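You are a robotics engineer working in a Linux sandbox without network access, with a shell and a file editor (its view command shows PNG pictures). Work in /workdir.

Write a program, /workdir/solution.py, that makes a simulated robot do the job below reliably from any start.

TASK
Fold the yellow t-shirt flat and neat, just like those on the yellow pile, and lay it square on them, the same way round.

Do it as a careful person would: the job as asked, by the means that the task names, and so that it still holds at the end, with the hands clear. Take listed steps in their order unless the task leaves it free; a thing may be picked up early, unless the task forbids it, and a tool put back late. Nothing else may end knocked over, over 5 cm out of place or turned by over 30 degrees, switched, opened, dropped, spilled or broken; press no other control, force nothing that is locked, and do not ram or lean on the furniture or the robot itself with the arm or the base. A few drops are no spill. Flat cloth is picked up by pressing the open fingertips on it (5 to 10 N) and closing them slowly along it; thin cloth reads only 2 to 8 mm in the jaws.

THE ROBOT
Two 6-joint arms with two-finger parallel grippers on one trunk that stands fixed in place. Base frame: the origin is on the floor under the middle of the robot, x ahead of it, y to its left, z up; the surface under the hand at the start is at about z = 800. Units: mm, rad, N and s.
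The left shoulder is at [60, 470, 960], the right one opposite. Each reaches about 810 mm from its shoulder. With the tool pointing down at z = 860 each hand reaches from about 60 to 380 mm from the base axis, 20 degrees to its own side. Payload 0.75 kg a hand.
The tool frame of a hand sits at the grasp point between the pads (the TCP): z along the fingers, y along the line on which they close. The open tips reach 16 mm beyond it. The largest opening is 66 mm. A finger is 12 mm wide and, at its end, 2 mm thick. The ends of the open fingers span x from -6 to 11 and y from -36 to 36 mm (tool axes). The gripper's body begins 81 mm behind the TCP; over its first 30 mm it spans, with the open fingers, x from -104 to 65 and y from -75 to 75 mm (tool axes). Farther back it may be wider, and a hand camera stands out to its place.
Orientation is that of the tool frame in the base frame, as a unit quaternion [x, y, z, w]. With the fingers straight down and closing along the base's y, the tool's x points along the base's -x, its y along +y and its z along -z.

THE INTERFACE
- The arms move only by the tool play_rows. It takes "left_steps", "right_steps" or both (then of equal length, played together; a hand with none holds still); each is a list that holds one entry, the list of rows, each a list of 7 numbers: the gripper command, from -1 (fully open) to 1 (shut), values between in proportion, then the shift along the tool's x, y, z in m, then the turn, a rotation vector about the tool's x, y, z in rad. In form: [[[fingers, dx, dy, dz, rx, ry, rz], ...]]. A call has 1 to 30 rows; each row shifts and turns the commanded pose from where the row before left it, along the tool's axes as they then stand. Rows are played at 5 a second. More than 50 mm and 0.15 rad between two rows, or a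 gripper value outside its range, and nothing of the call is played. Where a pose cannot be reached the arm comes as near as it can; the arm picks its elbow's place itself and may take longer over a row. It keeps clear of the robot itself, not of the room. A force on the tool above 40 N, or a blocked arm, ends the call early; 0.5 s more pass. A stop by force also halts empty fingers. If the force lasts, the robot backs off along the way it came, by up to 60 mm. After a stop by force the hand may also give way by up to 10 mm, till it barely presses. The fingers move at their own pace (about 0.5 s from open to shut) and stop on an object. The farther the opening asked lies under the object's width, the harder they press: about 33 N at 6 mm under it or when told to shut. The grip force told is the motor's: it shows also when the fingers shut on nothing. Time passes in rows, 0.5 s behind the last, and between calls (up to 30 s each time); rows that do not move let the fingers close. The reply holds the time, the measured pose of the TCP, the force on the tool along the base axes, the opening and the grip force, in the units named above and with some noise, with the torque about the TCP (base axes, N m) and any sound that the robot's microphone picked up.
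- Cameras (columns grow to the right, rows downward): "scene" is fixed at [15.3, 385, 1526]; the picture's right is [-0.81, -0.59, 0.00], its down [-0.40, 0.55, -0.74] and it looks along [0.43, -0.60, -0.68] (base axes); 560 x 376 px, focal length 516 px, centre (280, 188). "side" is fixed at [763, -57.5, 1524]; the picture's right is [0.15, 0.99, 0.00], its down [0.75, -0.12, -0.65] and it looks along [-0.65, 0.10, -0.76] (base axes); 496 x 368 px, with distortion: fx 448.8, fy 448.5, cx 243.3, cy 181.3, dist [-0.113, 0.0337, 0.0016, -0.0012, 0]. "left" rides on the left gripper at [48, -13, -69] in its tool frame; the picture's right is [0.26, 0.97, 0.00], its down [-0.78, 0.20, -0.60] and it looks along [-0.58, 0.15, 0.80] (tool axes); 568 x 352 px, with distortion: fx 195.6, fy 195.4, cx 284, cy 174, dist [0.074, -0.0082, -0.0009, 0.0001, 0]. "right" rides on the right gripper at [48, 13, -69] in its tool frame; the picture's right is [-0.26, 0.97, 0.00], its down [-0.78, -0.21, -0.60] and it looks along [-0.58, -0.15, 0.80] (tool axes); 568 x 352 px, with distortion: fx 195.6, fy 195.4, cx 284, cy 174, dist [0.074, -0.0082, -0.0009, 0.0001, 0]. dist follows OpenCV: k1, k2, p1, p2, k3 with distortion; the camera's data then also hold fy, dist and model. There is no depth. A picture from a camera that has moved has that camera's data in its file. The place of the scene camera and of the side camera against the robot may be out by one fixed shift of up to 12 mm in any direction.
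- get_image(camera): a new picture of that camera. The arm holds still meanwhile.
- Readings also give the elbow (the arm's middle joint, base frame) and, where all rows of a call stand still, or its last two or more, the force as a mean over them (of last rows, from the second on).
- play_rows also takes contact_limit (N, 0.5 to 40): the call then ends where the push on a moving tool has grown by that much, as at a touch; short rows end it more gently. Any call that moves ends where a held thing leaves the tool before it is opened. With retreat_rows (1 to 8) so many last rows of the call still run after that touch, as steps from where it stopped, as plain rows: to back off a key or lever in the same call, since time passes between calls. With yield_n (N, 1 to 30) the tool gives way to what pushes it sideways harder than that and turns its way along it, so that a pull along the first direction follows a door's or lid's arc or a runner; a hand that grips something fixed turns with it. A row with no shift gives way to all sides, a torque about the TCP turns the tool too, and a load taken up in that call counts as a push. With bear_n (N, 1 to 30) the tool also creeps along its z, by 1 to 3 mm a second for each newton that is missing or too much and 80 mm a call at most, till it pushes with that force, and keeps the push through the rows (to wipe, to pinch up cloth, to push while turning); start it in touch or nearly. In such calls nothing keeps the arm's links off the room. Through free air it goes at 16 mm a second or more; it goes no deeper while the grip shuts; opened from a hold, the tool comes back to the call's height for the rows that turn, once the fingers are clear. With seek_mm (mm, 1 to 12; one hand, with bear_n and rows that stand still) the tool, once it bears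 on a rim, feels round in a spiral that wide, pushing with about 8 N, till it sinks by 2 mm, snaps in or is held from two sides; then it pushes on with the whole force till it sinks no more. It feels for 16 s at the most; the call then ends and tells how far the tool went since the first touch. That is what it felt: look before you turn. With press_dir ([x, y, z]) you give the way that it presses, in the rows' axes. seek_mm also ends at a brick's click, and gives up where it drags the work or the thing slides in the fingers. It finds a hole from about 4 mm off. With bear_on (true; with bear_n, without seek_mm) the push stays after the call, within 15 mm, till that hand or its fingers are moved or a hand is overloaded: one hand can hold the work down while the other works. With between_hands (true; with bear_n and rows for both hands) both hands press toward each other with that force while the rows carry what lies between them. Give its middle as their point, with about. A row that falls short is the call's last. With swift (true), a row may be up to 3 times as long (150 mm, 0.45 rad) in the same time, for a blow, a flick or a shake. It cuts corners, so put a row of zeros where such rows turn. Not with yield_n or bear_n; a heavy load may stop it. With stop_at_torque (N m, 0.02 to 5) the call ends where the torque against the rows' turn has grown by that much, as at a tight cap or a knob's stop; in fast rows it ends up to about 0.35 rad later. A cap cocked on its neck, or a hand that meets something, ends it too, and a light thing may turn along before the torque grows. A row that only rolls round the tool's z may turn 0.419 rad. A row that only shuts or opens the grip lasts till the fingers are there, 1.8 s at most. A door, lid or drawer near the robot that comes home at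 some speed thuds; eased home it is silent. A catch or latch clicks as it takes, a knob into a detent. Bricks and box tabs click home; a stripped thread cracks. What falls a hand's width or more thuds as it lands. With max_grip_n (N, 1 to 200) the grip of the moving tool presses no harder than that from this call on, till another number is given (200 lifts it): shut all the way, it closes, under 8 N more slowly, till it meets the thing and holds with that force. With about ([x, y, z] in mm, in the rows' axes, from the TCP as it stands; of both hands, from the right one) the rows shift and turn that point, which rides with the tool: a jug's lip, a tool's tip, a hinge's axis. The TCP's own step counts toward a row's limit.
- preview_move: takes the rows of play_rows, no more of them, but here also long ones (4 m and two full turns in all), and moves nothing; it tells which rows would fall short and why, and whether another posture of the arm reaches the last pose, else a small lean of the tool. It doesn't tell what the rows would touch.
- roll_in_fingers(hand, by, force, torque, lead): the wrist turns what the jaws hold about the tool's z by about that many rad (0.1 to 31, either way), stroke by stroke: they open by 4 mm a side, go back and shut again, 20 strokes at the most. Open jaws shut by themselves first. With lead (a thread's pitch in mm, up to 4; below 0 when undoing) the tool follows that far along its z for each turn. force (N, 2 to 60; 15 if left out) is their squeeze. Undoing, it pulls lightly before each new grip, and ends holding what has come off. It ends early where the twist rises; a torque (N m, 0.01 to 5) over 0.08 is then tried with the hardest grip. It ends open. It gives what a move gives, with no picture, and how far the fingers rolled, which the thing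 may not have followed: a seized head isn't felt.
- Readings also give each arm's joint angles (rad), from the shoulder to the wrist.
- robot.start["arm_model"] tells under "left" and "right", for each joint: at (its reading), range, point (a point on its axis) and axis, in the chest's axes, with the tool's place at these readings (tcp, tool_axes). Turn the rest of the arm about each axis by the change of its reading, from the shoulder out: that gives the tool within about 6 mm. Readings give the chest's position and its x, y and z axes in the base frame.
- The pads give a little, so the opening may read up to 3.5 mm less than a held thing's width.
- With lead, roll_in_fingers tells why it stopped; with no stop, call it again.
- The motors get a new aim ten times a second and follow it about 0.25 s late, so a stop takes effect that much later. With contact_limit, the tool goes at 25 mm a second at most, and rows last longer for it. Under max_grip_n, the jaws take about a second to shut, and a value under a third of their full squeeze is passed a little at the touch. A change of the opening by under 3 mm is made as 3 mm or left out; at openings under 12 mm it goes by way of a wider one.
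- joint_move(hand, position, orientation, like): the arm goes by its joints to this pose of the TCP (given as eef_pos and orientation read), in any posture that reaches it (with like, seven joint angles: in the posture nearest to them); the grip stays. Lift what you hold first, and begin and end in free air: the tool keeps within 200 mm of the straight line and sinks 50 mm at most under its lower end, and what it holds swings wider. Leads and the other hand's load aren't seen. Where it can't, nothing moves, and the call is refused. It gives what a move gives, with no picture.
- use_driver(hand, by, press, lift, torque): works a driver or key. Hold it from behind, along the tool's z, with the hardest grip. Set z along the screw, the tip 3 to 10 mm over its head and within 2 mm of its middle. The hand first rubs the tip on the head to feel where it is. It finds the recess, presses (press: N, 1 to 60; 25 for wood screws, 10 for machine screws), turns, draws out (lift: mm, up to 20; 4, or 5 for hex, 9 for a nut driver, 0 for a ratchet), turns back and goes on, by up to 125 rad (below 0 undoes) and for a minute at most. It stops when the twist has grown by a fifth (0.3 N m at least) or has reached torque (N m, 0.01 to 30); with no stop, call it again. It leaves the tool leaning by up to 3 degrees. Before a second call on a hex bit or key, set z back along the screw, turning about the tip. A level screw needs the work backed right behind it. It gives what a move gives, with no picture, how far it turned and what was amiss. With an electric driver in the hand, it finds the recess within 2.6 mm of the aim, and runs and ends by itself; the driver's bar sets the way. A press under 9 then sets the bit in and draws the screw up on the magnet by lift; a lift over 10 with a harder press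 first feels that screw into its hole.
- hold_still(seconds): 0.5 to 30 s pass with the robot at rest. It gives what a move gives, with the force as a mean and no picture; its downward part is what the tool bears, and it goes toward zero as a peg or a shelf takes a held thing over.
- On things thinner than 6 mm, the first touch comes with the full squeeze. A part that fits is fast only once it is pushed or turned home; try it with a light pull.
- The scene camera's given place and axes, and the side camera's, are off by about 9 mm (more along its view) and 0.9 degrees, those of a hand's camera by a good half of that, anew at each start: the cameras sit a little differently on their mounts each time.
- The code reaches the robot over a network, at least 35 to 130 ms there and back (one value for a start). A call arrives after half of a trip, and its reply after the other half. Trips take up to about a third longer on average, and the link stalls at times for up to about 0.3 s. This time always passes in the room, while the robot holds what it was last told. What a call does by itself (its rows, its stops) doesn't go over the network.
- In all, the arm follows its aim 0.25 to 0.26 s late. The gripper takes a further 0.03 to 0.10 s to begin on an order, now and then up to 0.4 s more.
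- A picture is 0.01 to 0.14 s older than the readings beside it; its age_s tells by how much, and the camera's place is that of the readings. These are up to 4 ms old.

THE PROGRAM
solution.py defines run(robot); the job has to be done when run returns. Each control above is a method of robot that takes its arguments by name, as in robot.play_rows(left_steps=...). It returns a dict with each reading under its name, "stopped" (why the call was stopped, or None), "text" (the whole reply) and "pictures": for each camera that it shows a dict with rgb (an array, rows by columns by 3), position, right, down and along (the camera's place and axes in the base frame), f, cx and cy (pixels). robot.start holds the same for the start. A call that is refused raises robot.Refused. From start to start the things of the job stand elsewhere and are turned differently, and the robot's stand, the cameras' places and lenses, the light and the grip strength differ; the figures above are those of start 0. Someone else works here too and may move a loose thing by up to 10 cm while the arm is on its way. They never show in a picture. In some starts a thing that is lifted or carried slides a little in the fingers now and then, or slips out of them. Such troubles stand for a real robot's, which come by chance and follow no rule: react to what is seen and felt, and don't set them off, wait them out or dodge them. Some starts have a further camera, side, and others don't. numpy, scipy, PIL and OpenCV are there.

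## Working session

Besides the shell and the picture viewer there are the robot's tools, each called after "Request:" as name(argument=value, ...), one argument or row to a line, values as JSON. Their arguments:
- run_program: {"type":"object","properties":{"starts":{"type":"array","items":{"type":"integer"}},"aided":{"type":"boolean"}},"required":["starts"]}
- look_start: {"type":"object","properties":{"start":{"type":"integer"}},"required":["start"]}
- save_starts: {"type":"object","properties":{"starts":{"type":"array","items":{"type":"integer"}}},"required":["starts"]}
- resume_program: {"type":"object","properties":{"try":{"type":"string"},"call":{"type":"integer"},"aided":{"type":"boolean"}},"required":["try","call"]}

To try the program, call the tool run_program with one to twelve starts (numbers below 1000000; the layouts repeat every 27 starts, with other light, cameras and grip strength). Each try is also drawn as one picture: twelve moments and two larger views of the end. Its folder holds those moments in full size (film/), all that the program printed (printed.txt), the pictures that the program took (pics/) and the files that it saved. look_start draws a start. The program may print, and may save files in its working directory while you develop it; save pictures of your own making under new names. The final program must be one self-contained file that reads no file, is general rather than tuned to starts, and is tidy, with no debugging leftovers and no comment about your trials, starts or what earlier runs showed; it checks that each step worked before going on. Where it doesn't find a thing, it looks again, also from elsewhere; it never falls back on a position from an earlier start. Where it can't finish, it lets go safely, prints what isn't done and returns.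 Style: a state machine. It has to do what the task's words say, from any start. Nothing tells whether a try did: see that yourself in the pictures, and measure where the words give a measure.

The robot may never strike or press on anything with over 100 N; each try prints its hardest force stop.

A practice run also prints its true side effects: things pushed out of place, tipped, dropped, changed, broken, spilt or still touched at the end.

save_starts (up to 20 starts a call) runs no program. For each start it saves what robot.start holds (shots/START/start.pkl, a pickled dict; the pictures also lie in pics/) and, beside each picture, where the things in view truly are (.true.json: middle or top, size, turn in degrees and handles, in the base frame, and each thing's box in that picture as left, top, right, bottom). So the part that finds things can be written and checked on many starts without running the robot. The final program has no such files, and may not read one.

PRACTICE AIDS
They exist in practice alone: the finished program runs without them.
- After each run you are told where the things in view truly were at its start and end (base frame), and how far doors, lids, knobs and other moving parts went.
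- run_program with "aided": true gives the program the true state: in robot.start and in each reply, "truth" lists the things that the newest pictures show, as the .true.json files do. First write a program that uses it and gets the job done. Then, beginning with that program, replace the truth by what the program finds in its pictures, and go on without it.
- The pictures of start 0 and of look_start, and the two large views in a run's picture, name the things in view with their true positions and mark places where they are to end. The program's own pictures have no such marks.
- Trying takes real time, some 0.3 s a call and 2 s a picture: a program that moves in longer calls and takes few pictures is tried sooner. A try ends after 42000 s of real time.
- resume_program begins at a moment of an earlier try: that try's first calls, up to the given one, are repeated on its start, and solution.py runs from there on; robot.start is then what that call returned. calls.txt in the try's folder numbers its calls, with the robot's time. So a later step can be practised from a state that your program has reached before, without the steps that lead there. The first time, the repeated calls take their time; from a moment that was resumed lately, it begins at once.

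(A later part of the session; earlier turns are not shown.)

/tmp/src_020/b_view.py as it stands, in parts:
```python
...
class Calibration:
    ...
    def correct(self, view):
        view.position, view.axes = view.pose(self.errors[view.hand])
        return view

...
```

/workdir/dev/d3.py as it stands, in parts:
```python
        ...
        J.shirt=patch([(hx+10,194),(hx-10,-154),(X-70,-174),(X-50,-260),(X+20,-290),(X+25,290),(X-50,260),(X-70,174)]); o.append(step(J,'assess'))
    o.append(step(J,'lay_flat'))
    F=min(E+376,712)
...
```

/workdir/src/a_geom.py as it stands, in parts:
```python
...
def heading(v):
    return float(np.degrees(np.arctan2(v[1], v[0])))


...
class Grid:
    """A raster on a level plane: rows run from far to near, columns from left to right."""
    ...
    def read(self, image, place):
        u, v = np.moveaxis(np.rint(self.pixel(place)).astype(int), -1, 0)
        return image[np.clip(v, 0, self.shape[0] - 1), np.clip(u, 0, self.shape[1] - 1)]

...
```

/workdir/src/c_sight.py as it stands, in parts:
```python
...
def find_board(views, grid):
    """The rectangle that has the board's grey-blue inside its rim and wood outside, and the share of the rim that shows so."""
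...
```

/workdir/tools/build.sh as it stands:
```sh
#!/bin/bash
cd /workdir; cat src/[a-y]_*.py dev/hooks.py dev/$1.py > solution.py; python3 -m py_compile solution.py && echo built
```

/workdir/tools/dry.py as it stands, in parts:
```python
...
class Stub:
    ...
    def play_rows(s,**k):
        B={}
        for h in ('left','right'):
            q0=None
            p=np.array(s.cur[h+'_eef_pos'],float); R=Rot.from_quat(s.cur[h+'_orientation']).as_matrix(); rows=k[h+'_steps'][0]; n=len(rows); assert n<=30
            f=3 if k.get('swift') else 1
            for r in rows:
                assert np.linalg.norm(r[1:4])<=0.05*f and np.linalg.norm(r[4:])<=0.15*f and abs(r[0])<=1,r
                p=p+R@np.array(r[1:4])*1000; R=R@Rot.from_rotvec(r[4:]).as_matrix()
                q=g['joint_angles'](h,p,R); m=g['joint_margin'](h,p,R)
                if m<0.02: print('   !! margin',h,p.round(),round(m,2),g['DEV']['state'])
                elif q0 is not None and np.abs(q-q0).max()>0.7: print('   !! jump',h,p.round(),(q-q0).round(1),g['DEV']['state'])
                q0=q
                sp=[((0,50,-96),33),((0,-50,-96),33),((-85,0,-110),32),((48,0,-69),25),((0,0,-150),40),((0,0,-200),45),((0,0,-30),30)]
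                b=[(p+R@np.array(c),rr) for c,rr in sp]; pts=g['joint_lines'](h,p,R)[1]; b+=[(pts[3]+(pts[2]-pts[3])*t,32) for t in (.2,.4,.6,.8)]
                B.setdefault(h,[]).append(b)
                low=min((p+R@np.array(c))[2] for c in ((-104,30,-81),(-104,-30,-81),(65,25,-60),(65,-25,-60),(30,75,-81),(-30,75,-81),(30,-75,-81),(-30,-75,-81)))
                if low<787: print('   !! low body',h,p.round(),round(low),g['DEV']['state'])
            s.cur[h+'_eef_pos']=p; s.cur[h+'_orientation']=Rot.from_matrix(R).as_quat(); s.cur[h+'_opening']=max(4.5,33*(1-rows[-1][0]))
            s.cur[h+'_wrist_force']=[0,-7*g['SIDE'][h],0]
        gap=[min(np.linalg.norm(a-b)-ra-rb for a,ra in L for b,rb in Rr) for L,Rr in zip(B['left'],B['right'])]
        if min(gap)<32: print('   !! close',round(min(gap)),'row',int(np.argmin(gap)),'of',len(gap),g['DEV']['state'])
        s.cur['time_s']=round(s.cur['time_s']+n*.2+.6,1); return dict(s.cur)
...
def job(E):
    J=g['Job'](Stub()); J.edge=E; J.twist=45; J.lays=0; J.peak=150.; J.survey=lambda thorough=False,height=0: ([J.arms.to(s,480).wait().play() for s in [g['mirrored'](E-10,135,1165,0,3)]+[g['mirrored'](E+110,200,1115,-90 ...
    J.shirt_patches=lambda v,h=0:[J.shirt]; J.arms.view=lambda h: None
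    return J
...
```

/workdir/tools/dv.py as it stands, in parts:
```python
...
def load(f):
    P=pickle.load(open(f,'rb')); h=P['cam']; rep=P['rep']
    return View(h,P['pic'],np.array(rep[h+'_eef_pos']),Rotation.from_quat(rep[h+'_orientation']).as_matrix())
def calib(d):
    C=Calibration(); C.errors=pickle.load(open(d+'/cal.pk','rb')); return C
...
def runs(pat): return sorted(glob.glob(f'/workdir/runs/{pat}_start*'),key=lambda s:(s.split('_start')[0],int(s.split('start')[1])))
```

```bash
cd /workdir; sed -i "s/\[0,-7\*g\['SIDE'\]\[h\],0\]/[0,-7*g['SIDE'][h],7]/; s/J.arms.view=lambda h: None/J.arms.view=lambda h: None; J.arms.actual=lambda h: J.arms.reached[h]/" tools/dry.py
sed -i "s/    o.append(step(J,'lay_flat'))/    o.append(step(J,'cross')); o.append(step(J,'spread'))/" dev/d3.py
export OMP_NUM_THREADS=1; python3 tools/dry.py dev/d3.py; tools/build.sh e6
```

```text
270
   board [ 500. -570.]
   board [ 400. -199.]
   board [ 400. -199.]
   board [ 400. -199.]
   board [ 500. -570.]
['pick_up 12 >trail', 'trail 3 >take_tail', 'take_tail 11 >spread', 'spread 7 >assess', 'assess 2 >cross', 'assess 1 >cross', 'cross 5 >spread', 'spread 7 >assess', 'assess 2 >lay_flat', 'lay_flat 17 >assess', 'assess 4 >fold_near', 'fold_near 11 >check_strip', 'check_strip 4 >fold_half', 'fold_half 14 >check_pack', 'check_pack 4 >fetch_pile', 'fetch_pile 25 >stack', 'stack 28 >inspect', 'inspect 9 >clear_pile', 'clear_pile 21 >put_back', 'put_back 16 >assess'] 201.6
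320
   board [ 500. -570.]
   board [ 418. -201.]
   board [ 400. -205.]
   board [ 400. -205.]
   board [ 400. -205.]
   board [ 482. -574.]
['pick_up 13 >trail', 'trail 3 >take_tail', 'take_tail 11 >spread', 'spread 7 >assess', 'assess 2 >cross', 'assess 1 >cross', 'cross 5 >spread', 'spread 7 >assess', 'assess 2 >lay_flat', 'lay_flat 17 >assess', 'assess 4 >fold_near', 'fold_near 11 >check_strip', 'check_strip 4 >fold_half', 'fold_half 14 >check_pack', 'check_pack 4 >fetch_pile', 'fetch_pile 39 >stack', 'stack 28 >inspect', 'inspect 9 >clear_pile', 'clear_pile 22 >put_back', 'put_back 17 >assess'] 217.6
370
   board [ 500. -570.]
   board [ 420. -231.]
   board [ 420. -231.]
   board [ 420. -231.]
   board [ 500. -570.]
['pick_up 13 >trail', 'trail 3 >take_tail', 'take_tail 11 >spread', 'spread 7 >assess', 'assess 2 >cross', 'assess 1 >cross', 'cross 5 >spread', 'spread 7 >assess', 'assess 2 >lay_flat', 'lay_flat 16 >assess', 'assess 4 >fold_near', 'fold_near 11 >check_strip', 'check_strip 4 >fold_half', 'fold_half 14 >check_pack', 'check_pack 4 >fetch_pile', 'fetch_pile 25 >stack', 'stack 28 >inspect', 'inspect 9 >clear_pile', 'clear_pile 22 >put_back', 'put_back 16 >assess'] 202.8
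built
```

Request:
run_program(
  starts=[50,63,75,3,10,13,19,8],
)

```text
start 50: the program crashed; ended at 83 s after 53 calls; force stops 1, the hardest at 52 N; side effects: shirt board was pushed out of place; picture: runs/024_start50/film.png
truly, at the start (base frame, mm): yellow t-shirt middle [458.0, -274.0, 832.0], its own corners (two of the hem, then the upper outer ends) [[454.0, -214.0, 801.0], [485.0, -275.0, 801.0], [420.0, -374.0, 804.0], [416.0, -291.0, 801.0]], the middle of its top edge [423.0, -280.0, 859.0], 18% lying open; unstapled canvas middle [420.0, 400.0, 810.0], turned 90.0 degrees
truly, at the end (base frame, mm): yellow t-shirt middle [474.0, -413.0, 819.0], its own corners (two of the hem, then the upper outer ends) [[428.0, -184.0, 802.0], [466.0, -272.0, 802.0], [470.0, -569.0, 811.0], [440.0, -424.0, 801.0]], the middle of its top edge [473.0, -507.0, 815.0], 33% lying open; folded yellow t-shirt middle [446.0, -711.0, 819.0], turned -103.0 degrees; shirt board middle [447.0, -703.0, 804.0], turned -101.0 degrees; folded yellow t-shirt middle [449.0, -696.0, 840.0], turned -100.0 degrees; unstapled canvas middle [420.0, 400.0, 810.0], turned 90.0 degrees; staple gun lever middle [625.0, 427.0, 937.0], turned to -0.0 degrees (shut 0.0, open 22.0)
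truly, parts that move: staple gun lever turns from 0 (shut) to 22 (open) degrees: -0 at the start, -0 to -0 on the way, -0 at the end; hair dryer switch turns from -12 (shut) to 12 (open) degrees: -12 at the start, -12 to -12 on the way, -12 at the end; paint mixer switch turns from -12 (shut) to 12 (open) degrees: -12 at the start, -12 to -12 on the way, -12 at the end
13 calibrate | at [ 398. -348.] 58.8
Traceback (most recent call last):
  File "solution.py", line 1617, in run
    job.slide_board(home.centre, heading(home.along)); note(job, 'end')
    ~~~~~~~~~~~~~~~^^^^^^^^^^^^^^^^^^^^^^^^^^^^^^^^^^
  File "solution.py", line 1370, in slide_board
    arms.to(behind(0, -20, -4), SLOW / 2).play()
    ~~~~~~~~~~~~~~~~~~~~~~~~~~~~~~~~~~~~~~~~~~^^
  File "solution.py", line 738, in play
    raise Trouble(stop)
<run_path>.Trouble: stopped in row 4 (right hand): the force on the tool passed its limit at 52 N (the readings are from after the stop); the commanded pose is now the measured one

start 63: the program crashed; ended at 78 s after 53 calls; force stops 1, the hardest at 48 N; side effects: none; picture: runs/024_start63/film.png
truly, at the start (base frame, mm): yellow t-shirt middle [521.0, -68.0, 832.0], its own corners (two of the hem, then the upper outer ends) [[493.0, -14.0, 801.0], [546.0, -58.0, 801.0], [525.0, -174.0, 804.0], [489.0, -100.0, 801.0]], the middle of its top edge [490.0, -87.0, 859.0], 18% lying open
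truly, at the end (base frame, mm): yellow t-shirt middle [521.0, -68.0, 832.0], its own corners (two of the hem, then the upper outer ends) [[493.0, -14.0, 801.0], [546.0, -58.0, 801.0], [525.0, -174.0, 804.0], [489.0, -100.0, 801.0]], the middle of its top edge [490.0, -87.0, 859.0], 18% lying open; folded yellow t-shirt middle [458.0, -581.0, 819.0], turned -82.0 degrees; shirt board middle [456.0, -588.0, 804.0], turned -81.0 degrees; folded yellow t-shirt middle [455.0, -579.0, 840.0], turned -80.0 degrees; unstapled canvas middle [420.0, 500.0, 810.0], turned 90.0 degrees; staple gun lever middle [625.0, 527.0, 937.0], turned to -0.0 degrees (shut 0.0, open 22.0)
truly, parts that move: staple gun lever turns from 0 (shut) to 22 (open) degrees: -0 at the start, -0 to -0 on the way, -0 at the end
13 calibrate | at [ 400. -346.] 56.8
Traceback (most recent call last):
  File "solution.py", line 1617, in run
    job.slide_board(home.centre, heading(home.along)); note(job, 'end')
    ~~~~~~~~~~~~~~~^^^^^^^^^^^^^^^^^^^^^^^^^^^^^^^^^^
  File "solution.py", line 1370, in slide_board
    arms.to(behind(0, -20, -4), SLOW / 2).play()
    ~~~~~~~~~~~~~~~~~~~~~~~~~~~~~~~~~~~~~~~~~~^^
  File "solution.py", line 738, in play
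    raise Trouble(stop)
<run_path>.Trouble: stopped in row 3 (right hand): the force on the tool passed its limit at 48 N (the readings are from after the stop); the commanded pose is now the measured one

start 75: the program crashed; ended at 80 s after 53 calls; force stops 1, the hardest at 61 N; side effects: shirt board was pushed out of place; picture: runs/024_start75/film.png
truly, at the start (base frame, mm): yellow t-shirt middle [437.0, -98.0, 832.0], its own corners (two of the hem, then the upper outer ends) [[419.0, -40.0, 801.0], [464.0, -93.0, 801.0], [422.0, -204.0, 804.0], [400.0, -125.0, 801.0]], the middle of its top edge [403.0, -112.0, 859.0], 18% lying open
truly, at the end (base frame, mm): yellow t-shirt middle [437.0, -98.0, 832.0], its own corners (two of the hem, then the upper outer ends) [[419.0, -40.0, 801.0], [464.0, -93.0, 801.0], [420.0, -196.0, 804.0], [400.0, -125.0, 801.0]], the middle of its top edge [402.0, -111.0, 856.0], 18% lying open; folded yellow t-shirt middle [440.0, -544.0, 819.0], turned -98.0 degrees; shirt board middle [441.0, -538.0, 804.0], turned -96.0 degrees; folded yellow t-shirt middle [443.0, -531.0, 840.0], turned -95.0 degrees; unstapled canvas middle [420.0, 550.0, 810.0], turned 90.0 degrees; staple gun lever middle [625.0, 577.0, 937.0], turned to -0.0 degrees (shut 0.0, open 22.0)
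truly, parts that move: staple gun lever turns from 0 (shut) to 22 (open) degrees: -0 at the start, -0 to -0 on the way, -0 at the end; sharpener button slides from 0 (shut) to 4 (open) mm: -0 at the start, -0 to -0 on the way, -0 at the end; shavings tray slides from 0 (shut) to 55 (open) mm: 0 at the start, 0 to 0 on the way, 0 at the end; paint mixer switch turns from -12 (shut) to 12 (open) degrees: -12 at the start, -12 to -12 on the way, -12 at the end
13 calibrate | at [ 400. -344.] 58.7
Traceback (most recent call last):
  File "solution.py", line 1617, in run
    job.slide_board(home.centre, heading(home.along)); note(job, 'end')
    ~~~~~~~~~~~~~~~^^^^^^^^^^^^^^^^^^^^^^^^^^^^^^^^^^
  File "solution.py", line 1370, in slide_board
    arms.to(behind(0, -20, -4), SLOW / 2).play()
    ~~~~~~~~~~~~~~~~~~~~~~~~~~~~~~~~~~~~~~~~~~^^
  File "solution.py", line 738, in play
    raise Trouble(stop)
<run_path>.Trouble: stopped in row 4 (right hand): the force on the tool passed its limit at 61 N (the readings are from after the stop); the commanded pose is now the measured one

start 3: the program crashed; ended at 118 s after 78 calls; force stops 0; side effects: shirt board was pushed out of place; picture: runs/024_start3/film.png
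truly, at the start (base frame, mm): yellow t-shirt middle [624.0, -256.0, 832.0], its own corners (two of the hem, then the upper outer ends) [[609.0, -197.0, 801.0], [651.0, -252.0, 801.0], [604.0, -361.0, 804.0], [586.0, -280.0, 801.0]], the middle of its top edge [590.0, -267.0, 859.0], 18% lying open; unstapled canvas middle [520.0, 400.0, 810.0], turned 90.0 degrees
truly, at the end (base frame, mm): yellow t-shirt middle [635.0, -174.0, 833.0], its own corners (two of the hem, then the upper outer ends) [[632.0, -120.0, 801.0], [660.0, -184.0, 801.0], [608.0, -235.0, 805.0], [592.0, -193.0, 801.0]], the middle of its top edge [596.0, -178.0, 861.0], 16% lying open; folded yellow t-shirt middle [433.0, -347.0, 840.0], turned -106.0 degrees; unstapled canvas middle [520.0, 400.0, 810.0], turned 90.0 degrees; folded yellow t-shirt middle [429.0, -356.0, 819.0], turned -109.0 degrees; shirt board middle [430.0, -353.0, 804.0], turned -107.0 degrees; staple gun lever middle [725.0, 427.0, 937.0], turned to -0.0 degrees (shut 0.0, open 22.0); staple gun middle [740.0, 430.0, 852.0], turned -170.0 degrees
truly, parts that move: staple gun lever turns from 0 (shut) to 22 (open) degrees: -0 at the start, -0 to -0 on the way, -0 at the end; paint mixer switch turns from -12 (shut) to 12 (open) degrees: -12 at the start, -12 to -12 on the way, -12 at the end
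13 calibrate | Traceback (most recent call last):
  File "<frozen runpy>", line 203, in _run_module_as_main
  File "<frozen runpy>", line 88, in _run_code
  File "solution.py", line 1616, in run
    job.slide_board(np.array([max(job.edge + 60, 400.), -350.]), 0.0, 14.0); note(job, 'back'); print('at', job.board.centre, arms.reading['time_s'])
    ~~~~~~~~~~~~~~~^^^^^^^^^^^^^^^^^^^^^^^^^^^^^^^^^^^^^^^^^^^^^^^^^^^^^^^^
  File "solution.py", line 1374, in slide_board
    raise Trouble('the board with the pile does not go to its place')
<run_path>.Trouble: the board with the pile does not go to its place

start 10: the program ran to its end; ended at 96 s after 62 calls; force stops 0; side effects: none; picture: runs/024_start10/film.png
truly, at the start (base frame, mm): yellow t-shirt middle [487.0, -157.0, 832.0], its own corners (two of the hem, then the upper outer ends) [[483.0, -97.0, 801.0], [514.0, -158.0, 801.0], [449.0, -257.0, 804.0], [445.0, -175.0, 801.0]], the middle of its top edge [452.0, -163.0, 859.0], 18% lying open; unstapled canvas middle [470.0, 450.0, 810.0], turned 90.0 degrees
truly, at the end (base frame, mm): yellow t-shirt middle [486.0, -151.0, 833.0], its own corners (two of the hem, then the upper outer ends) [[483.0, -96.0, 801.0], [514.0, -157.0, 801.0], [449.0, -222.0, 810.0], [445.0, -171.0, 801.0]], the middle of its top edge [449.0, -155.0, 861.0], 17% lying open; folded yellow t-shirt middle [476.0, -628.0, 840.0], turned -89.0 degrees; unstapled canvas middle [470.0, 450.0, 810.0], turned 90.0 degrees; folded yellow t-shirt middle [474.0, -636.0, 819.0], turned -91.0 degrees; shirt board middle [478.0, -640.0, 804.0], turned -90.0 degrees; staple gun lever middle [675.0, 477.0, 937.0], turned to -0.0 degrees (shut 0.0, open 22.0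)
truly, parts that move: staple gun lever turns from 0 (shut) to 22 (open) degrees: -0 at the start, -0 to -0 on the way, -0 at the end; paint mixer switch turns from -12 (shut) to 12 (open) degrees: -12 at the start, -12 to -12 on the way, -12 at the end
13 calibrate | at [ 396. -352.] 59.7

start 13: the program ran to its end; ended at 75 s after 51 calls; force stops 0; side effects: none; picture: runs/024_start13/film.png
truly, at the start (base frame, mm): yellow t-shirt middle [481.0, -196.0, 832.0], its own corners (two of the hem, then the upper outer ends) [[481.0, -135.0, 801.0], [508.0, -199.0, 801.0], [435.0, -292.0, 804.0], [438.0, -210.0, 801.0]], the middle of its top edge [445.0, -199.0, 859.0], 18% lying open
truly, at the end (base frame, mm): yellow t-shirt middle [479.0, -343.0, 820.0], its own corners (two of the hem, then the upper outer ends) [[462.0, -111.0, 802.0], [501.0, -187.0, 802.0], [515.0, -487.0, 807.0], [493.0, -369.0, 801.0]], the middle of its top edge [506.0, -484.0, 822.0], 30% lying open; folded yellow t-shirt middle [462.0, -672.0, 840.0], turned -89.0 degrees; unstapled canvas middle [420.0, 400.0, 810.0], turned 90.0 degrees; shirt board middle [461.0, -678.0, 804.0], turned -90.0 degrees; staple gun lever middle [625.0, 427.0, 937.0], turned to -0.0 degrees (shut 0.0, open 22.0)
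truly, parts that move: staple gun lever turns from 0 (shut) to 22 (open) degrees: -0 at the start, -0 to -0 on the way, -0 at the end; hair dryer switch turns from -12 (shut) to 12 (open) degrees: -12 at the start, -12 to -12 on the way, -12 at the end
13 calibrate | at [ 400. -356.] 57.8

start 19: the program crashed; ended at 81 s after 54 calls; force stops 1, the hardest at 48 N; side effects: none; picture: runs/024_start19/film.png
truly, at the start (base frame, mm): yellow t-shirt middle [493.0, -216.0, 832.0], its own corners (two of the hem, then the upper outer ends) [[485.0, -156.0, 801.0], [520.0, -215.0, 801.0], [461.0, -318.0, 804.0], [452.0, -236.0, 801.0]], the middle of its top edge [458.0, -224.0, 859.0], 18% lying open; unstapled canvas middle [470.0, 450.0, 810.0], turned 90.0 degrees
truly, at the end (base frame, mm): yellow t-shirt middle [488.0, -329.0, 822.0], its own corners (two of the hem, then the upper outer ends) [[433.0, -128.0, 802.0], [498.0, -198.0, 802.0], [546.0, -363.0, 808.0], [493.0, -355.0, 801.0]], the middle of its top edge [526.0, -411.0, 823.0], 29% lying open; folded yellow t-shirt middle [474.0, -653.0, 819.0], turned -102.0 degrees; shirt board middle [475.0, -644.0, 804.0], turned -101.0 degrees; folded yellow t-shirt middle [477.0, -639.0, 840.0], turned -100.0 degrees; unstapled canvas middle [470.0, 450.0, 810.0], turned 90.0 degrees; staple gun lever middle [675.0, 477.0, 937.0], turned to -0.0 degrees (shut 0.0, open 22.0)
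truly, parts that move: staple gun lever turns from 0 (shut) to 22 (open) degrees: -0 at the start, -0 to -0 on the way, -0 at the end; top plan chest drawer slides from 0 (shut) to 613 (open) mm: 0 at the start, 0 to 0 on the way, 0 at the end; paint mixer switch turns from -12 (shut) to 12 (open) degrees: -12 at the start, -12 to -12 on the way, -12 at the end
12 calibrate | at [ 398. -352.] 57.7
Traceback (most recent call last):
  File "solution.py", line 1617, in run
    job.slide_board(home.centre, heading(home.along)); note(job, 'end')
    ~~~~~~~~~~~~~~~^^^^^^^^^^^^^^^^^^^^^^^^^^^^^^^^^^
  File "solution.py", line 1372, in slide_board
    arms.to(behind(done, -12, -4), SLOW).to(behind(done, 20, 8), SLOW).to(behind(done, 20, 130), FAST).play()
    ~~~~~~~~~~~~~~~~~~~~~~~~~~~~~~~~~~~~~~~~~~~~~~~~~~~~~~~~~~~~~~~~~~~~~~~~~~~~~~~~~~~~~~~~~~~~~~~~~~~~~~~^^
  File "solution.py", line 738, in play
    raise Trouble(stop)
<run_path>.Trouble: stopped in row 5 (right hand): the force on the tool passed its limit at 48 N (the readings are from after the stop); the commanded pose is now the measured one

start 8: the program ran to its end; ended at 93 s after 60 calls; force stops 0; side effects: none; picture: runs/024_start8/film.png
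truly, at the start (base frame, mm): yellow t-shirt middle [458.0, -162.0, 832.0], its own corners (two of the hem, then the upper outer ends) [[445.0, -102.0, 801.0], [485.0, -159.0, 801.0], [433.0, -265.0, 804.0], [418.0, -184.0, 801.0]], the middle of its top edge [423.0, -172.0, 859.0], 18% lying open; unstapled canvas middle [420.0, 500.0, 810.0], turned 90.0 degrees
truly, at the end (base frame, mm): yellow t-shirt middle [491.0, -292.0, 824.0], its own corners (two of the hem, then the upper outer ends) [[431.0, -94.0, 802.0], [487.0, -166.0, 802.0], [553.0, -360.0, 808.0], [512.0, -413.0, 801.0]], the middle of its top edge [507.0, -404.0, 832.0], 26% lying open; folded yellow t-shirt middle [509.0, -559.0, 840.0], turned -94.0 degrees; unstapled canvas middle [420.0, 500.0, 810.0], turned 90.0 degrees; folded yellow t-shirt middle [506.0, -571.0, 819.0], turned -97.0 degrees; shirt board middle [507.0, -566.0, 804.0], turned -96.0 degrees; staple gun lever middle [625.0, 527.0, 937.0], turned to -0.0 degrees (shut 0.0, open 22.0)
truly, parts that move: staple gun lever turns from 0 (shut) to 22 (open) degrees: -0 at the start, -0 to -0 on the way, -0 at the end; paint mixer switch turns from -12 (shut) to 12 (open) degrees: -12 at the start, -12 to -12 on the way, -12 at the end
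14 calibrate | at [ 400. -344.] 61.1
```

```bash
cd /workdir; for s in 63 19 3; do echo "=== $s"; sed -n '/== fetch/,$p' runs/024_start$s/log.txt | grep -v "1150\|1100\|^  #\|truth \[\[" | cut -c1-230; done
```

```text
=== 63
== fetch call 18 t 13.3
      r [534, -750, 796, -80, -2, 12] err=[3.2 4.  4.3] F=[-1.9  0.8 16.7] open=65.9   
      r [525, -705, 796, -80, -2, 12] err=[ 1.9 -1.9  5.4] F=[ 4.7 -5.4  3. ] open=65.9   
      r [423, -513, 930, -90, 0, 12] err=[-4.5  1.7 -1.3] F=[ 0.9  0.1 -1.5] open=65.9   
      r [639, -334, 796, 0, 0, 3] err=[2.6 0.3 6.2] F=[-9.3 -2.   5.9] open=65.9   
      r [593, -334, 796, 0, -12, 0] err=[4.5 1.6 4.8] F=[ 7.1  1.3 10.3] open=65.9   
      r [583, -338, 930, 0, -8, 1] err=[ 1.6 -1.1  8.1] F=[-1.  -0.2 -0.4] open=65.9   
== back call 42 t 56.8
      r [360, -177, 796, -90, 0, -12] err=[-2.  -1.   5.2] F=[1.1 0.8 1.6] open=65.9   
      r [360, -223, 796, -90, 0, -12] err=[-0.6  4.1  5.8] F=[ 2.2  4.4 -0.9] open=65.9   
      r [411, -435, 930, -80, 2, -12] err=[-1.7  1.7  0.1] F=[ 0.   0.4 -1. ] open=65.9   
      r [265, -603, 796, 9, 12, 2] err=[-0.1  3.7  4.4] F=[-11.7   6.5  32.5] open=64.3   
      r [310, -596, 796, 9, 12, 2] err=[-44.2  -3.5   5.4] F=[-8.3  4.3 17. ] open=64.5 ['stopped in row 3 (right hand): the force on the tool passed its limit at 48 N (the readings are from after the stop); the commanded pose is 
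=== 19
== fetch call 18 t 12.5
      r [554, -818, 796, 81, 10, 6] err=[ 1.7  0.8 13.8] F=[-6.2  3.1 22.2] open=65.9   
      r [561, -772, 796, 81, 5, 10] err=[ -6.3 -23.1  12.5] F=[-4.2 -8.  11.4] open=65.9   
      r [497, -501, 930, 90, 0, 12] err=[ 0.1  1.6 -0.8] F=[ 0.2 -0.4 -0.8] open=65.9   
      r [727, -347, 796, -2, 23, 7] err=[ 2.   2.7 15.4] F=[-10.4  -1.1  18.1] open=65.9   
      r [681, -346, 796, -2, 12, 5] err=[ 6.9 -0.3 12.8] F=[10.3  0.6  1.6] open=65.9   
      r [583, -344, 930, 0, -8, 1] err=[0.2 0.6 5.1] F=[-1.7 -0.1 -1.1] open=65.9   
== back call 42 t 57.7
      r [355, -183, 796, -90, 0, -12] err=[3.5 3.3 8.9] F=[-1.  -0.6 12.5] open=65.6   
      r [355, -229, 796, -90, 0, -12] err=[2.  8.7 8.6] F=[2.4 6.6 4.6] open=65.9   
      r [465, -487, 930, -99, -2, -12] err=[-1.3 -0.3 -1.8] F=[ 0.1 -0.1 -2.2] open=65.9   
      r [216, -618, 796, -12, 12, -2] err=[ 0.   2.9 -2.4] F=[ 0.9 -1.4  1.9] open=65.9   
      r [261, -628, 796, -12, 12, -2] err=[-0.6  4.6 -2.4] F=[-5.8  2.7  3.2] open=65.9   
      r [342, -637, 930, -9, 12, -2] err=[ -25.6    5.1 -136.5] F=[-2.8  1.   5.6] open=65.9 ['stopped in row 5 (right hand): the force on the tool passed its limit at 48 N (the readings are from after the stop); the commanded pos
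=== 3
== fetch call 18 t 13.2
      r [601, -836, 796, 84, 19, 0] err=[-0.6 -0.1 15.9] F=[-14.4   8.   26.1] open=66.1   
      r [606, -790, 796, 84, 15, 4] err=[ -1.5 -13.4  15.5] F=[ 1.9 -8.2  5. ] open=65.5   
      r [520, -501, 930, 90, 0, 12] err=[ 1.   1.1 -3.7] F=[-0.2  0.1 -1.3] open=66.1   
      r [745, -357, 796, -24, 29, 11] err=[ 4.8 -0.3 22.5] F=[-4.2 -0.3 11.1] open=66.1   
      r [703, -339, 796, -24, 16, 10] err=[ 7.9 -2.8 18.4] F=[-1.5 -1.3  0.4] open=65.8   
      r [623, -329, 930, -17, 2, 7] err=[2.4 1.3 2.2] F=[ 0.4  0.9 -2.3] open=66.1   
      r [430, -143, 796, 69, -4, -11] err=[1.8 2.5 6.5] F=[ 0.7 -1.  12.4] open=66.1   
      r [414, -186, 796, 69, -4, -11] err=[1.5 8.2 6.5] F=[5.8 6.5 0.2] open=66.1   
      r [423, -176, 930, 71, -4, -11] err=[1.4 0.4 1.7] F=[ 0.  -0.3 -1.3] open=66.1   
      r [244, -276, 796, -20, 11, -4] err=[2.  1.9 3.7] F=[ 0.2 -0.3  1.1] open=66.1   
      r [288, -292, 796, -20, 11, -4] err=[0.2 2.3 2.9] F=[-5.1 -0.7  2.9] open=66.1   
      r [257, -284, 930, -19, 11, -4] err=[-0.2  0.2 -1.4] F=[-0.2  0.3 -1.2] open=66.1   
      r [636, -345, 796, -19, -2, 6] err=[3.1 1.9 9.2] F=[-0.9 -0.7 14.7] open=66.1   
      r [592, -330, 796, -19, -11, 4] err=[ 5.2 -0.3  6.9] F=[ 9.   1.2 -0.7] open=66.1   
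      r [624, -342, 930, -19, 2, 7] err=[2.2 1.5 4.7] F=[-0.2 -0.2 -1.4] open=66.1   
      r [244, -264, 796, -16, 12, -3] err=[1.4 2.1 5. ] F=[1.6 0.6 2.2] open=66.1   
      r [289, -278, 796, -16, 12, -3] err=[1.1 3.8 4.4] F=[-4.8 -0.4  4.6] open=66.1   
      r [259, -274, 930, -16, 12, -3] err=[ 1.9  1.7 -0.4] F=[-0.2  0.  -0.7] open=66.1   
```

```bash
cd /workdir; export OMP_NUM_THREADS=1; cat > /tmp/t2.py <<'E'
exec(open('/workdir/tools/seq.py').read().rsplit('if __name__',1)[0])
import re
for d in runs('024'):
    C=calib(d); print(d)
    F=[f for f in sorted(glob.glob(d+'/v*.pkl')) if 'calibrate' not in f]
    L=[l for l in open(d+'/log.txt').read().split('== fetch')[1].split('\n') if re.search(r'r \[.*(796|930),',l)]
    prev=None
    for k in range(0,len(F)-2,3):
        V=[C.correct(load(f)) for f in F[k:k+3]]; y=V[0].position[1]
        b,m=find_board(V,Grid(170,850,y-330,y+330,2.0))
        if prev is not None:
            p=[eval(re.search(r'\[.*?\]',l).group(0)) for l in L[k-3:k]]
            print('   ',prev.centre,round(heading(prev.along)),'->',b.centre,round(heading(b.along)),'moved',b.centre-prev.centre,'fingers',p[0][:2],p[0][3],p[2][:2],p[2][3],round(m,2))
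        else: print('   home',b.centre,round(heading(b.along)))
        prev=b
E
python3 /tmp/t2.py
```

```text
/workdir/runs/024_start3
   home [ 566.  -661.7] -6
    [ 566.  -661.7] -6 -> [ 544.  -343.9] -24 moved [-22.  317.8] fingers [601, -836] 84 [520, -501] 90 0.52
    [ 544.  -343.9] -24 -> [ 428.  -323.2] -21 moved [-116.    20.7] fingers [745, -357] -24 [623, -329] -17 0.43
    [ 428.  -323.2] -21 -> [ 420.  -344.5] -20 moved [ -8.  -21.4] fingers [430, -143] 69 [423, -176] 71 0.54
    [ 420.  -344.5] -20 -> [ 434.  -347.8] -20 moved [14.  -3.3] fingers [244, -276] -20 [257, -284] -19 0.45
    [ 434.  -347.8] -20 -> [ 418.  -343.4] -16 moved [-16.    4.4] fingers [636, -345] -19 [624, -342] -19 0.46
    [ 418.  -343.4] -16 -> [ 432.  -349.6] -16 moved [14.  -6.2] fingers [244, -264] -16 [259, -274] -16 0.55
/workdir/runs/024_start8
   home [ 520.  -574.7] -9
    [ 520.  -574.7] -9 -> [ 540.  -338.3] 0 moved [ 20.  236.4] fingers [550, -750] 81 [510, -498] 90 0.69
    [ 540.  -338.3] 0 -> [ 400.  -344.3] 0 moved [-140.   -6.] fingers [729, -323] -2 [583, -331] 0 0.66
    [ 400.  -344.3] 0 -> [ 420.  -569.2] -10 moved [  20.  -224.9] fingers [358, -175] -90 [452, -421] -99 0.74
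    [ 420.  -569.2] -10 -> [ 506. -569.] -6 moved [86.   0.2] fingers [230, -560] -10 [335, -569] -9 0.56
/workdir/runs/024_start10
   home [ 496.  -642.8] 0
    [ 496.  -642.8] 0 -> [ 492.  -352.3] -3 moved [ -4.  290.4] fingers [540, -811] -90 [444, -513] -90 0.65
    [ 492.  -352.3] -3 -> [ 396.  -352.4] 0 moved [-96.   -0.1] fingers [681, -354] -3 [583, -342] 0 0.63
    [ 396.  -352.4] 0 -> [ 446.  -638.6] 2 moved [  50.  -286.2] fingers [349, -183] -90 [449, -479] -90 0.79
    [ 446.  -638.6] 2 -> [ 484.  -640.7] 0 moved [38.  -2.1] fingers [257, -622] 2 [313, -621] 0 0.79
/workdir/runs/024_start13
   home [ 464.  -684.2] 0
    [ 464.  -684.2] 0 -> [ 458.  -351.2] 0 moved [ -6. 333.] fingers [490, -853] -90 [426, -513] -90 0.67
    [ 458.  -351.2] 0 -> [ 400.  -355.9] 2 moved [-58.   -4.7] fingers [647, -357] 0 [583, -355] 0 0.68
    [ 400.  -355.9] 2 -> [ 458. -677.] 0 moved [  58.  -321.1] fingers [372, -188] -88 [440, -521] -90 0.78
/workdir/runs/024_start19
   home [ 526.  -643.2] -9
    [ 526.  -643.2] -9 -> [ 538. -348.] -2 moved [ 12.  295.2] fingers [554, -818] 81 [497, -501] 90 0.69
    [ 538. -348.] -2 -> [ 398.  -351.9] 0 moved [-140.    -3.9] fingers [727, -347] -2 [583, -344] 0 0.68
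    [ 398.  -351.9] 0 -> [ 406. -634.] -12 moved [   8.  -282.1] fingers [355, -183] -90 [465, -487] -99 0.72
/workdir/runs/024_start50
   home [ 510.  -675.1] 9
    [ 510.  -675.1] 9 -> [ 430.  -346.6] -3 moved [-80.  328.5] fingers [563, -839] -82 [431, -513] -90 0.67
    [ 430.  -346.6] -3 -> [ 398. -348.] -2 moved [-32.   -1.4] fingers [621, -317] -3 [584, -314] -1 0.68
    [ 398. -348.] -2 -> [ 452. -697.] -10 moved [  54.  -348.9] fingers [359, -178] 88 [445, -520] 98 0.73
/workdir/runs/024_start63
   home [ 480.  -588.2] 10
    [ 480.  -588.2] 10 -> [ 450.  -344.7] 2 moved [-30.  243.6] fingers [534, -750] -80 [423, -513] -90 0.74
    [ 450.  -344.7] 2 -> [ 400. -345.] 0 moved [-50.   -0.3] fingers [639, -334] 0 [583, -338] 0 0.74
    [ 400. -345.] 0 -> [ 454.  -587.8] 9 moved [  54.  -242.8] fingers [360, -177] -90 [411, -435] -80 0.76
/workdir/runs/024_start75
   home [ 514. -530.] -6
    [ 514. -530.] -6 -> [ 522.  -334.8] 0 moved [  8.  195.1] fingers [551, -704] 84 [509, -497] 90 0.75
    [ 522.  -334.8] 0 -> [ 400.  -344.6] 0 moved [-122.    -9.8] fingers [711, -317] 0 [583, -332] 0 0.73
    [ 400.  -344.6] 0 -> [ 450.  -538.5] -6 moved [  50.  -193.9] fingers [357, -175] -90 [436, -379] -96 0.76
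```

```bash
cd /workdir; export OMP_NUM_THREADS=1; cat > /tmp/t2.py <<'E'
exec(open('/workdir/tools/seq.py').read().rsplit('if __name__',1)[0])
import re,time
for d in runs('024'):
    C=calib(d); print(d)
    F=[f for f in sorted(glob.glob(d+'/v*.pkl')) if 'calibrate' not in f]
    for k in range(0,len(F)-2,3):
        V=[C.correct(load(f)) for f in F[k:k+3]]; y=V[0].position[1]; G=Grid(170,850,y-330,y+330,2.0); t=time.time()
        b,m=find_board(V,G); o=''
        for S in ([0],[0,1],[2]):
            c,n=find_board([V[i] for i in S],G); o+=f' | {c.centre-b.centre} {heading(c.along)-heading(b.along):.0f} {n:.2f}'
        print('   ',b.centre,round(heading(b.along)),round(m,2),o,round(time.time()-t,1))
E
python3 /tmp/t2.py; grep -n "def slide_board" -A34 src/e_job.py
```

```text
/workdir/runs/024_start3
    [ 566.  -661.7] -6 0.5  | [0. 0.] 0 0.48 | [0. 0.] 0 0.51 | [ 2. -2.] 0 0.27 3.5
    [ 544.  -343.9] -24 0.52  | [-2.  0.] 0 0.49 | [0. 0.] 0 0.52 | [0. 0.] 0 0.38 3.5
    [ 428.  -323.2] -21 0.43  | [0. 0.] 0 0.36 | [0. 2.] 0 0.41 | [0. 0.] 0 0.29 3.5
    [ 420.  -344.5] -20 0.54  | [0. 0.] 0 0.48 | [0. 0.] 0 0.53 | [ 0. -2.] 0 0.30 3.5
    [ 434.  -347.8] -20 0.45  | [-2.  0.] 0 0.32 | [0. 0.] 0 0.42 | [ 0. -2.] 0 0.28 3.5
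    [ 418.  -343.4] -16 0.46  | [-2. -2.] 0 0.37 | [0. 0.] 0 0.42 | [ 0. -2.] 0 0.31 3.4
    [ 432.  -349.6] -16 0.55  | [0. 0.] 0 0.42 | [0. 0.] 0 0.50 | [ 0. -2.] 0 0.31 3.6
/workdir/runs/024_start8
    [ 520.  -574.7] -9 0.8  | [0. 0.] 0 0.78 | [0. 0.] 0 0.81 | [2. 0.] 0 0.57 3.5
    [ 540.  -338.3] 0 0.69  | [0. 0.] -2 0.63 | [0. 2.] -2 0.68 | [0. 0.] -2 0.51 3.6
    [ 400.  -344.3] 0 0.66  | [2. 0.] 0 0.50 | [0. 0.] 0 0.54 | [0. 0.] 0 0.50 3.6
    [ 420.  -569.2] -10 0.74  | [ 0. -2.] 0 0.47 | [0. 0.] 0 0.66 | [0. 0.] 0 0.59 3.9
    [ 506. -569.] -6 0.56  | [-2.  2.] 0 0.63 | [6. 0.] 0 0.50 | [0. 2.] 0 0.58 4.0
/workdir/runs/024_start10
    [ 496.  -642.8] 0 0.78  | [0. 2.] 2 0.68 | [0. 0.] 0 0.77 | [0. 0.] 0 0.48 3.8
    [ 492.  -352.3] -3 0.65  | [ 0. -2.] 0 0.51 | [0. 0.] 0 0.62 | [ 0. -2.] 0 0.42 3.8
    [ 396.  -352.4] 0 0.63  | [2. 0.] 0 0.42 | [0. 0.] 0 0.49 | [ 0. -2.] 0 0.45 3.8
    [ 446.  -638.6] 2 0.79  | [0. 0.] 0 0.52 | [0. 0.] 0 0.70 | [0. 2.] 0 0.57 3.8
    [ 484.  -640.7] 0 0.79  | [0. 0.] 0 0.60 | [0. 0.] 0 0.72 | [0. 2.] 0 0.57 3.5
/workdir/runs/024_start13
    [ 464.  -684.2] 0 0.77  | [ 0. -2.] -2 0.71 | [0. 0.] 0 0.78 | [0. 0.] -2 0.54 3.4
    [ 458.  -351.2] 0 0.67  | [0. 0.] 0 0.62 | [0. 0.] 0 0.67 | [0. 0.] 0 0.53 4.0
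    [ 400.  -355.9] 2 0.68  | [0. 0.] 0 0.62 | [0. 0.] 0 0.67 | [0. 0.] 0 0.56 3.5
    [ 458. -677.] 0 0.78  | [-2.  0.] 0 0.72 | [0. 0.] 0 0.78 | [-2.  2.] 0 0.57 4.0
/workdir/runs/024_start19
    [ 526.  -643.2] -9 0.77  | [0. 0.] 0 0.68 | [0. 0.] 0 0.76 | [0. 0.] 0 0.45 4.0
    [ 538. -348.] -2 0.69  | [ 0. -2.] 0 0.58 | [0. 0.] 0 0.67 | [ 0. -2.] 0 0.41 4.0
    [ 398.  -351.9] 0 0.68  | [2. 0.] 0 0.47 | [2. 0.] 0 0.55 | [0. 0.] 0 0.43 4.1
    [ 406. -634.] -12 0.72  | [2. 0.] -2 0.40 | [2. 0.] -2 0.66 | [0. 0.] -2 0.42 3.6
/workdir/runs/024_start50
    [ 510.  -675.1] 9 0.82  | [0. 0.] 0 0.80 | [0. 0.] -2 0.81 | [0. 2.] 0 0.56 3.7
    [ 430.  -346.6] -3 0.67  | [0. 0.] 0 0.65 | [0. 0.] 0 0.67 | [0. 0.] 0 0.52 3.5
    [ 398. -348.] -2 0.68  | [0. 2.] 0 0.66 | [0. 0.] 0 0.68 | [0. 0.] 0 0.56 3.7
    [ 452. -697.] -10 0.73  | [2. 0.] 0 0.51 | [0. 0.] 0 0.61 | [0. 0.] 0 0.59 4.2
/workdir/runs/024_start63
    [ 480.  -588.2] 10 0.75  | [0. 0.] 0 0.68 | [0. 0.] 0 0.74 | [0. 0.] 0 0.59 3.5
    [ 450.  -344.7] 2 0.74  | [0. 0.] 0 0.67 | [0. 0.] 0 0.74 | [0. 0.] -2 0.51 3.8
    [ 400. -345.] 0 0.74  | [0. 0.] 0 0.58 | [0. 0.] 0 0.66 | [0. 0.] 0 0.50 4.3
    [ 454.  -587.8] 9 0.76  | [0. 0.] 0 0.63 | [0. 0.] 0 0.72 | [0. 0.] 0 0.58 3.8
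/workdir/runs/024_start75
    [ 514. -530.] -6 0.77  | [ 0. -2.] 0 0.72 | [-2. -2.] 0 0.77 | [0. 0.] 0 0.57 3.5
    [ 522.  -334.8] 0 0.75  | [ 0. -2.] 0 0.63 | [ 0. -2.] 0 0.74 | [ 0. -2.] -2 0.53 3.0
    [ 400.  -344.6] 0 0.73  | [ 0. -2.] -2 0.59 | [0. 0.] 0 0.69 | [0. 0.] 0 0.53 3.2
    [ 450.  -538.5] -6 0.76  | [0. 0.] 0 0.65 | [0. 0.] 0 0.73 | [0. 0.] 0 0.55 3.2
413:    def slide_board(self, centre, angle, slack=20.0):
414-        """Pushes the board by its edges, with the open fingertips, until it lies at a place."""
415-        arms, hand = self.arms, 'right'
416-        for _ in range(6):
417-            board = self.board
418-            miss, twist = centre - board.centre, wrap(angle - heading(board.along))
419-            if np.linalg.norm(miss) < slack and abs(twist) < 14:
420-                return
421-            normal, depth = max(((way * sign, size / 2) for way, size in ((board.along, board.length), (left_of(board.along), board.width))
422-                                 for sign in (1, -1)), key=lambda edge: edge[0] @ miss)
423-            twist = np.clip(twist, -np.linalg.norm(miss) / 16, np.linalg.norm(miss) / 16)
424-            slant = np.clip(wrap(heading(miss) - heading(normal) - twist / 2), -20, 20)
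425-            way = direction(heading(normal) + twist / 2 + slant)
426-            travel = miss @ way
427-            aside = -depth * np.tan(np.radians(slant)) - 12000 * np.radians(twist) / travel
428-
429-            def behind(share, gap, height):
430-                facing = direction(heading(normal) + share * twist)
431-                place = board.centre + way * share * travel - facing * (depth + 8 + gap) + left_of(facing) * aside
432-                return {hand: Pose(*place, TABLE + height, wrap(heading(normal), 180) + share * twist, *(facing * 12))}
433-
434-            arms.to(behind(0, 26, 130), FAST).to(behind(0, 26, 30)).to(behind(0, 26, -4), SLOW).play()
435-            bench = arms.actual(hand).z
436-            arms.to(behind(0, -20, -4), SLOW / 2).play()
437-            done = float(arms.actual(hand).z < bench + 5)
438-            arms.to(behind(done, -12, -4), SLOW).to(behind(done, 20, 8), SLOW).to(behind(done, 20, 130), FAST).play()
439-            self.pile = self.find_pile(board.centre + way * travel * done).box(self.board.along)
440-        raise Trouble('the board with the pile does not go to its place')
441-
442-    def fetch_pile(self):
443-        """Slides the board with the pile to where both hands reach it."""
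444-        self.pile = self.find_pile(self.board.centre).box(self.board.along)
445-        if not self.fetched:
446-            self.home, self.fetched = self.board, True
447-        y = self.shirt.outline[:, 1].min() - 38 - BOARD_WIDTH / 2
```

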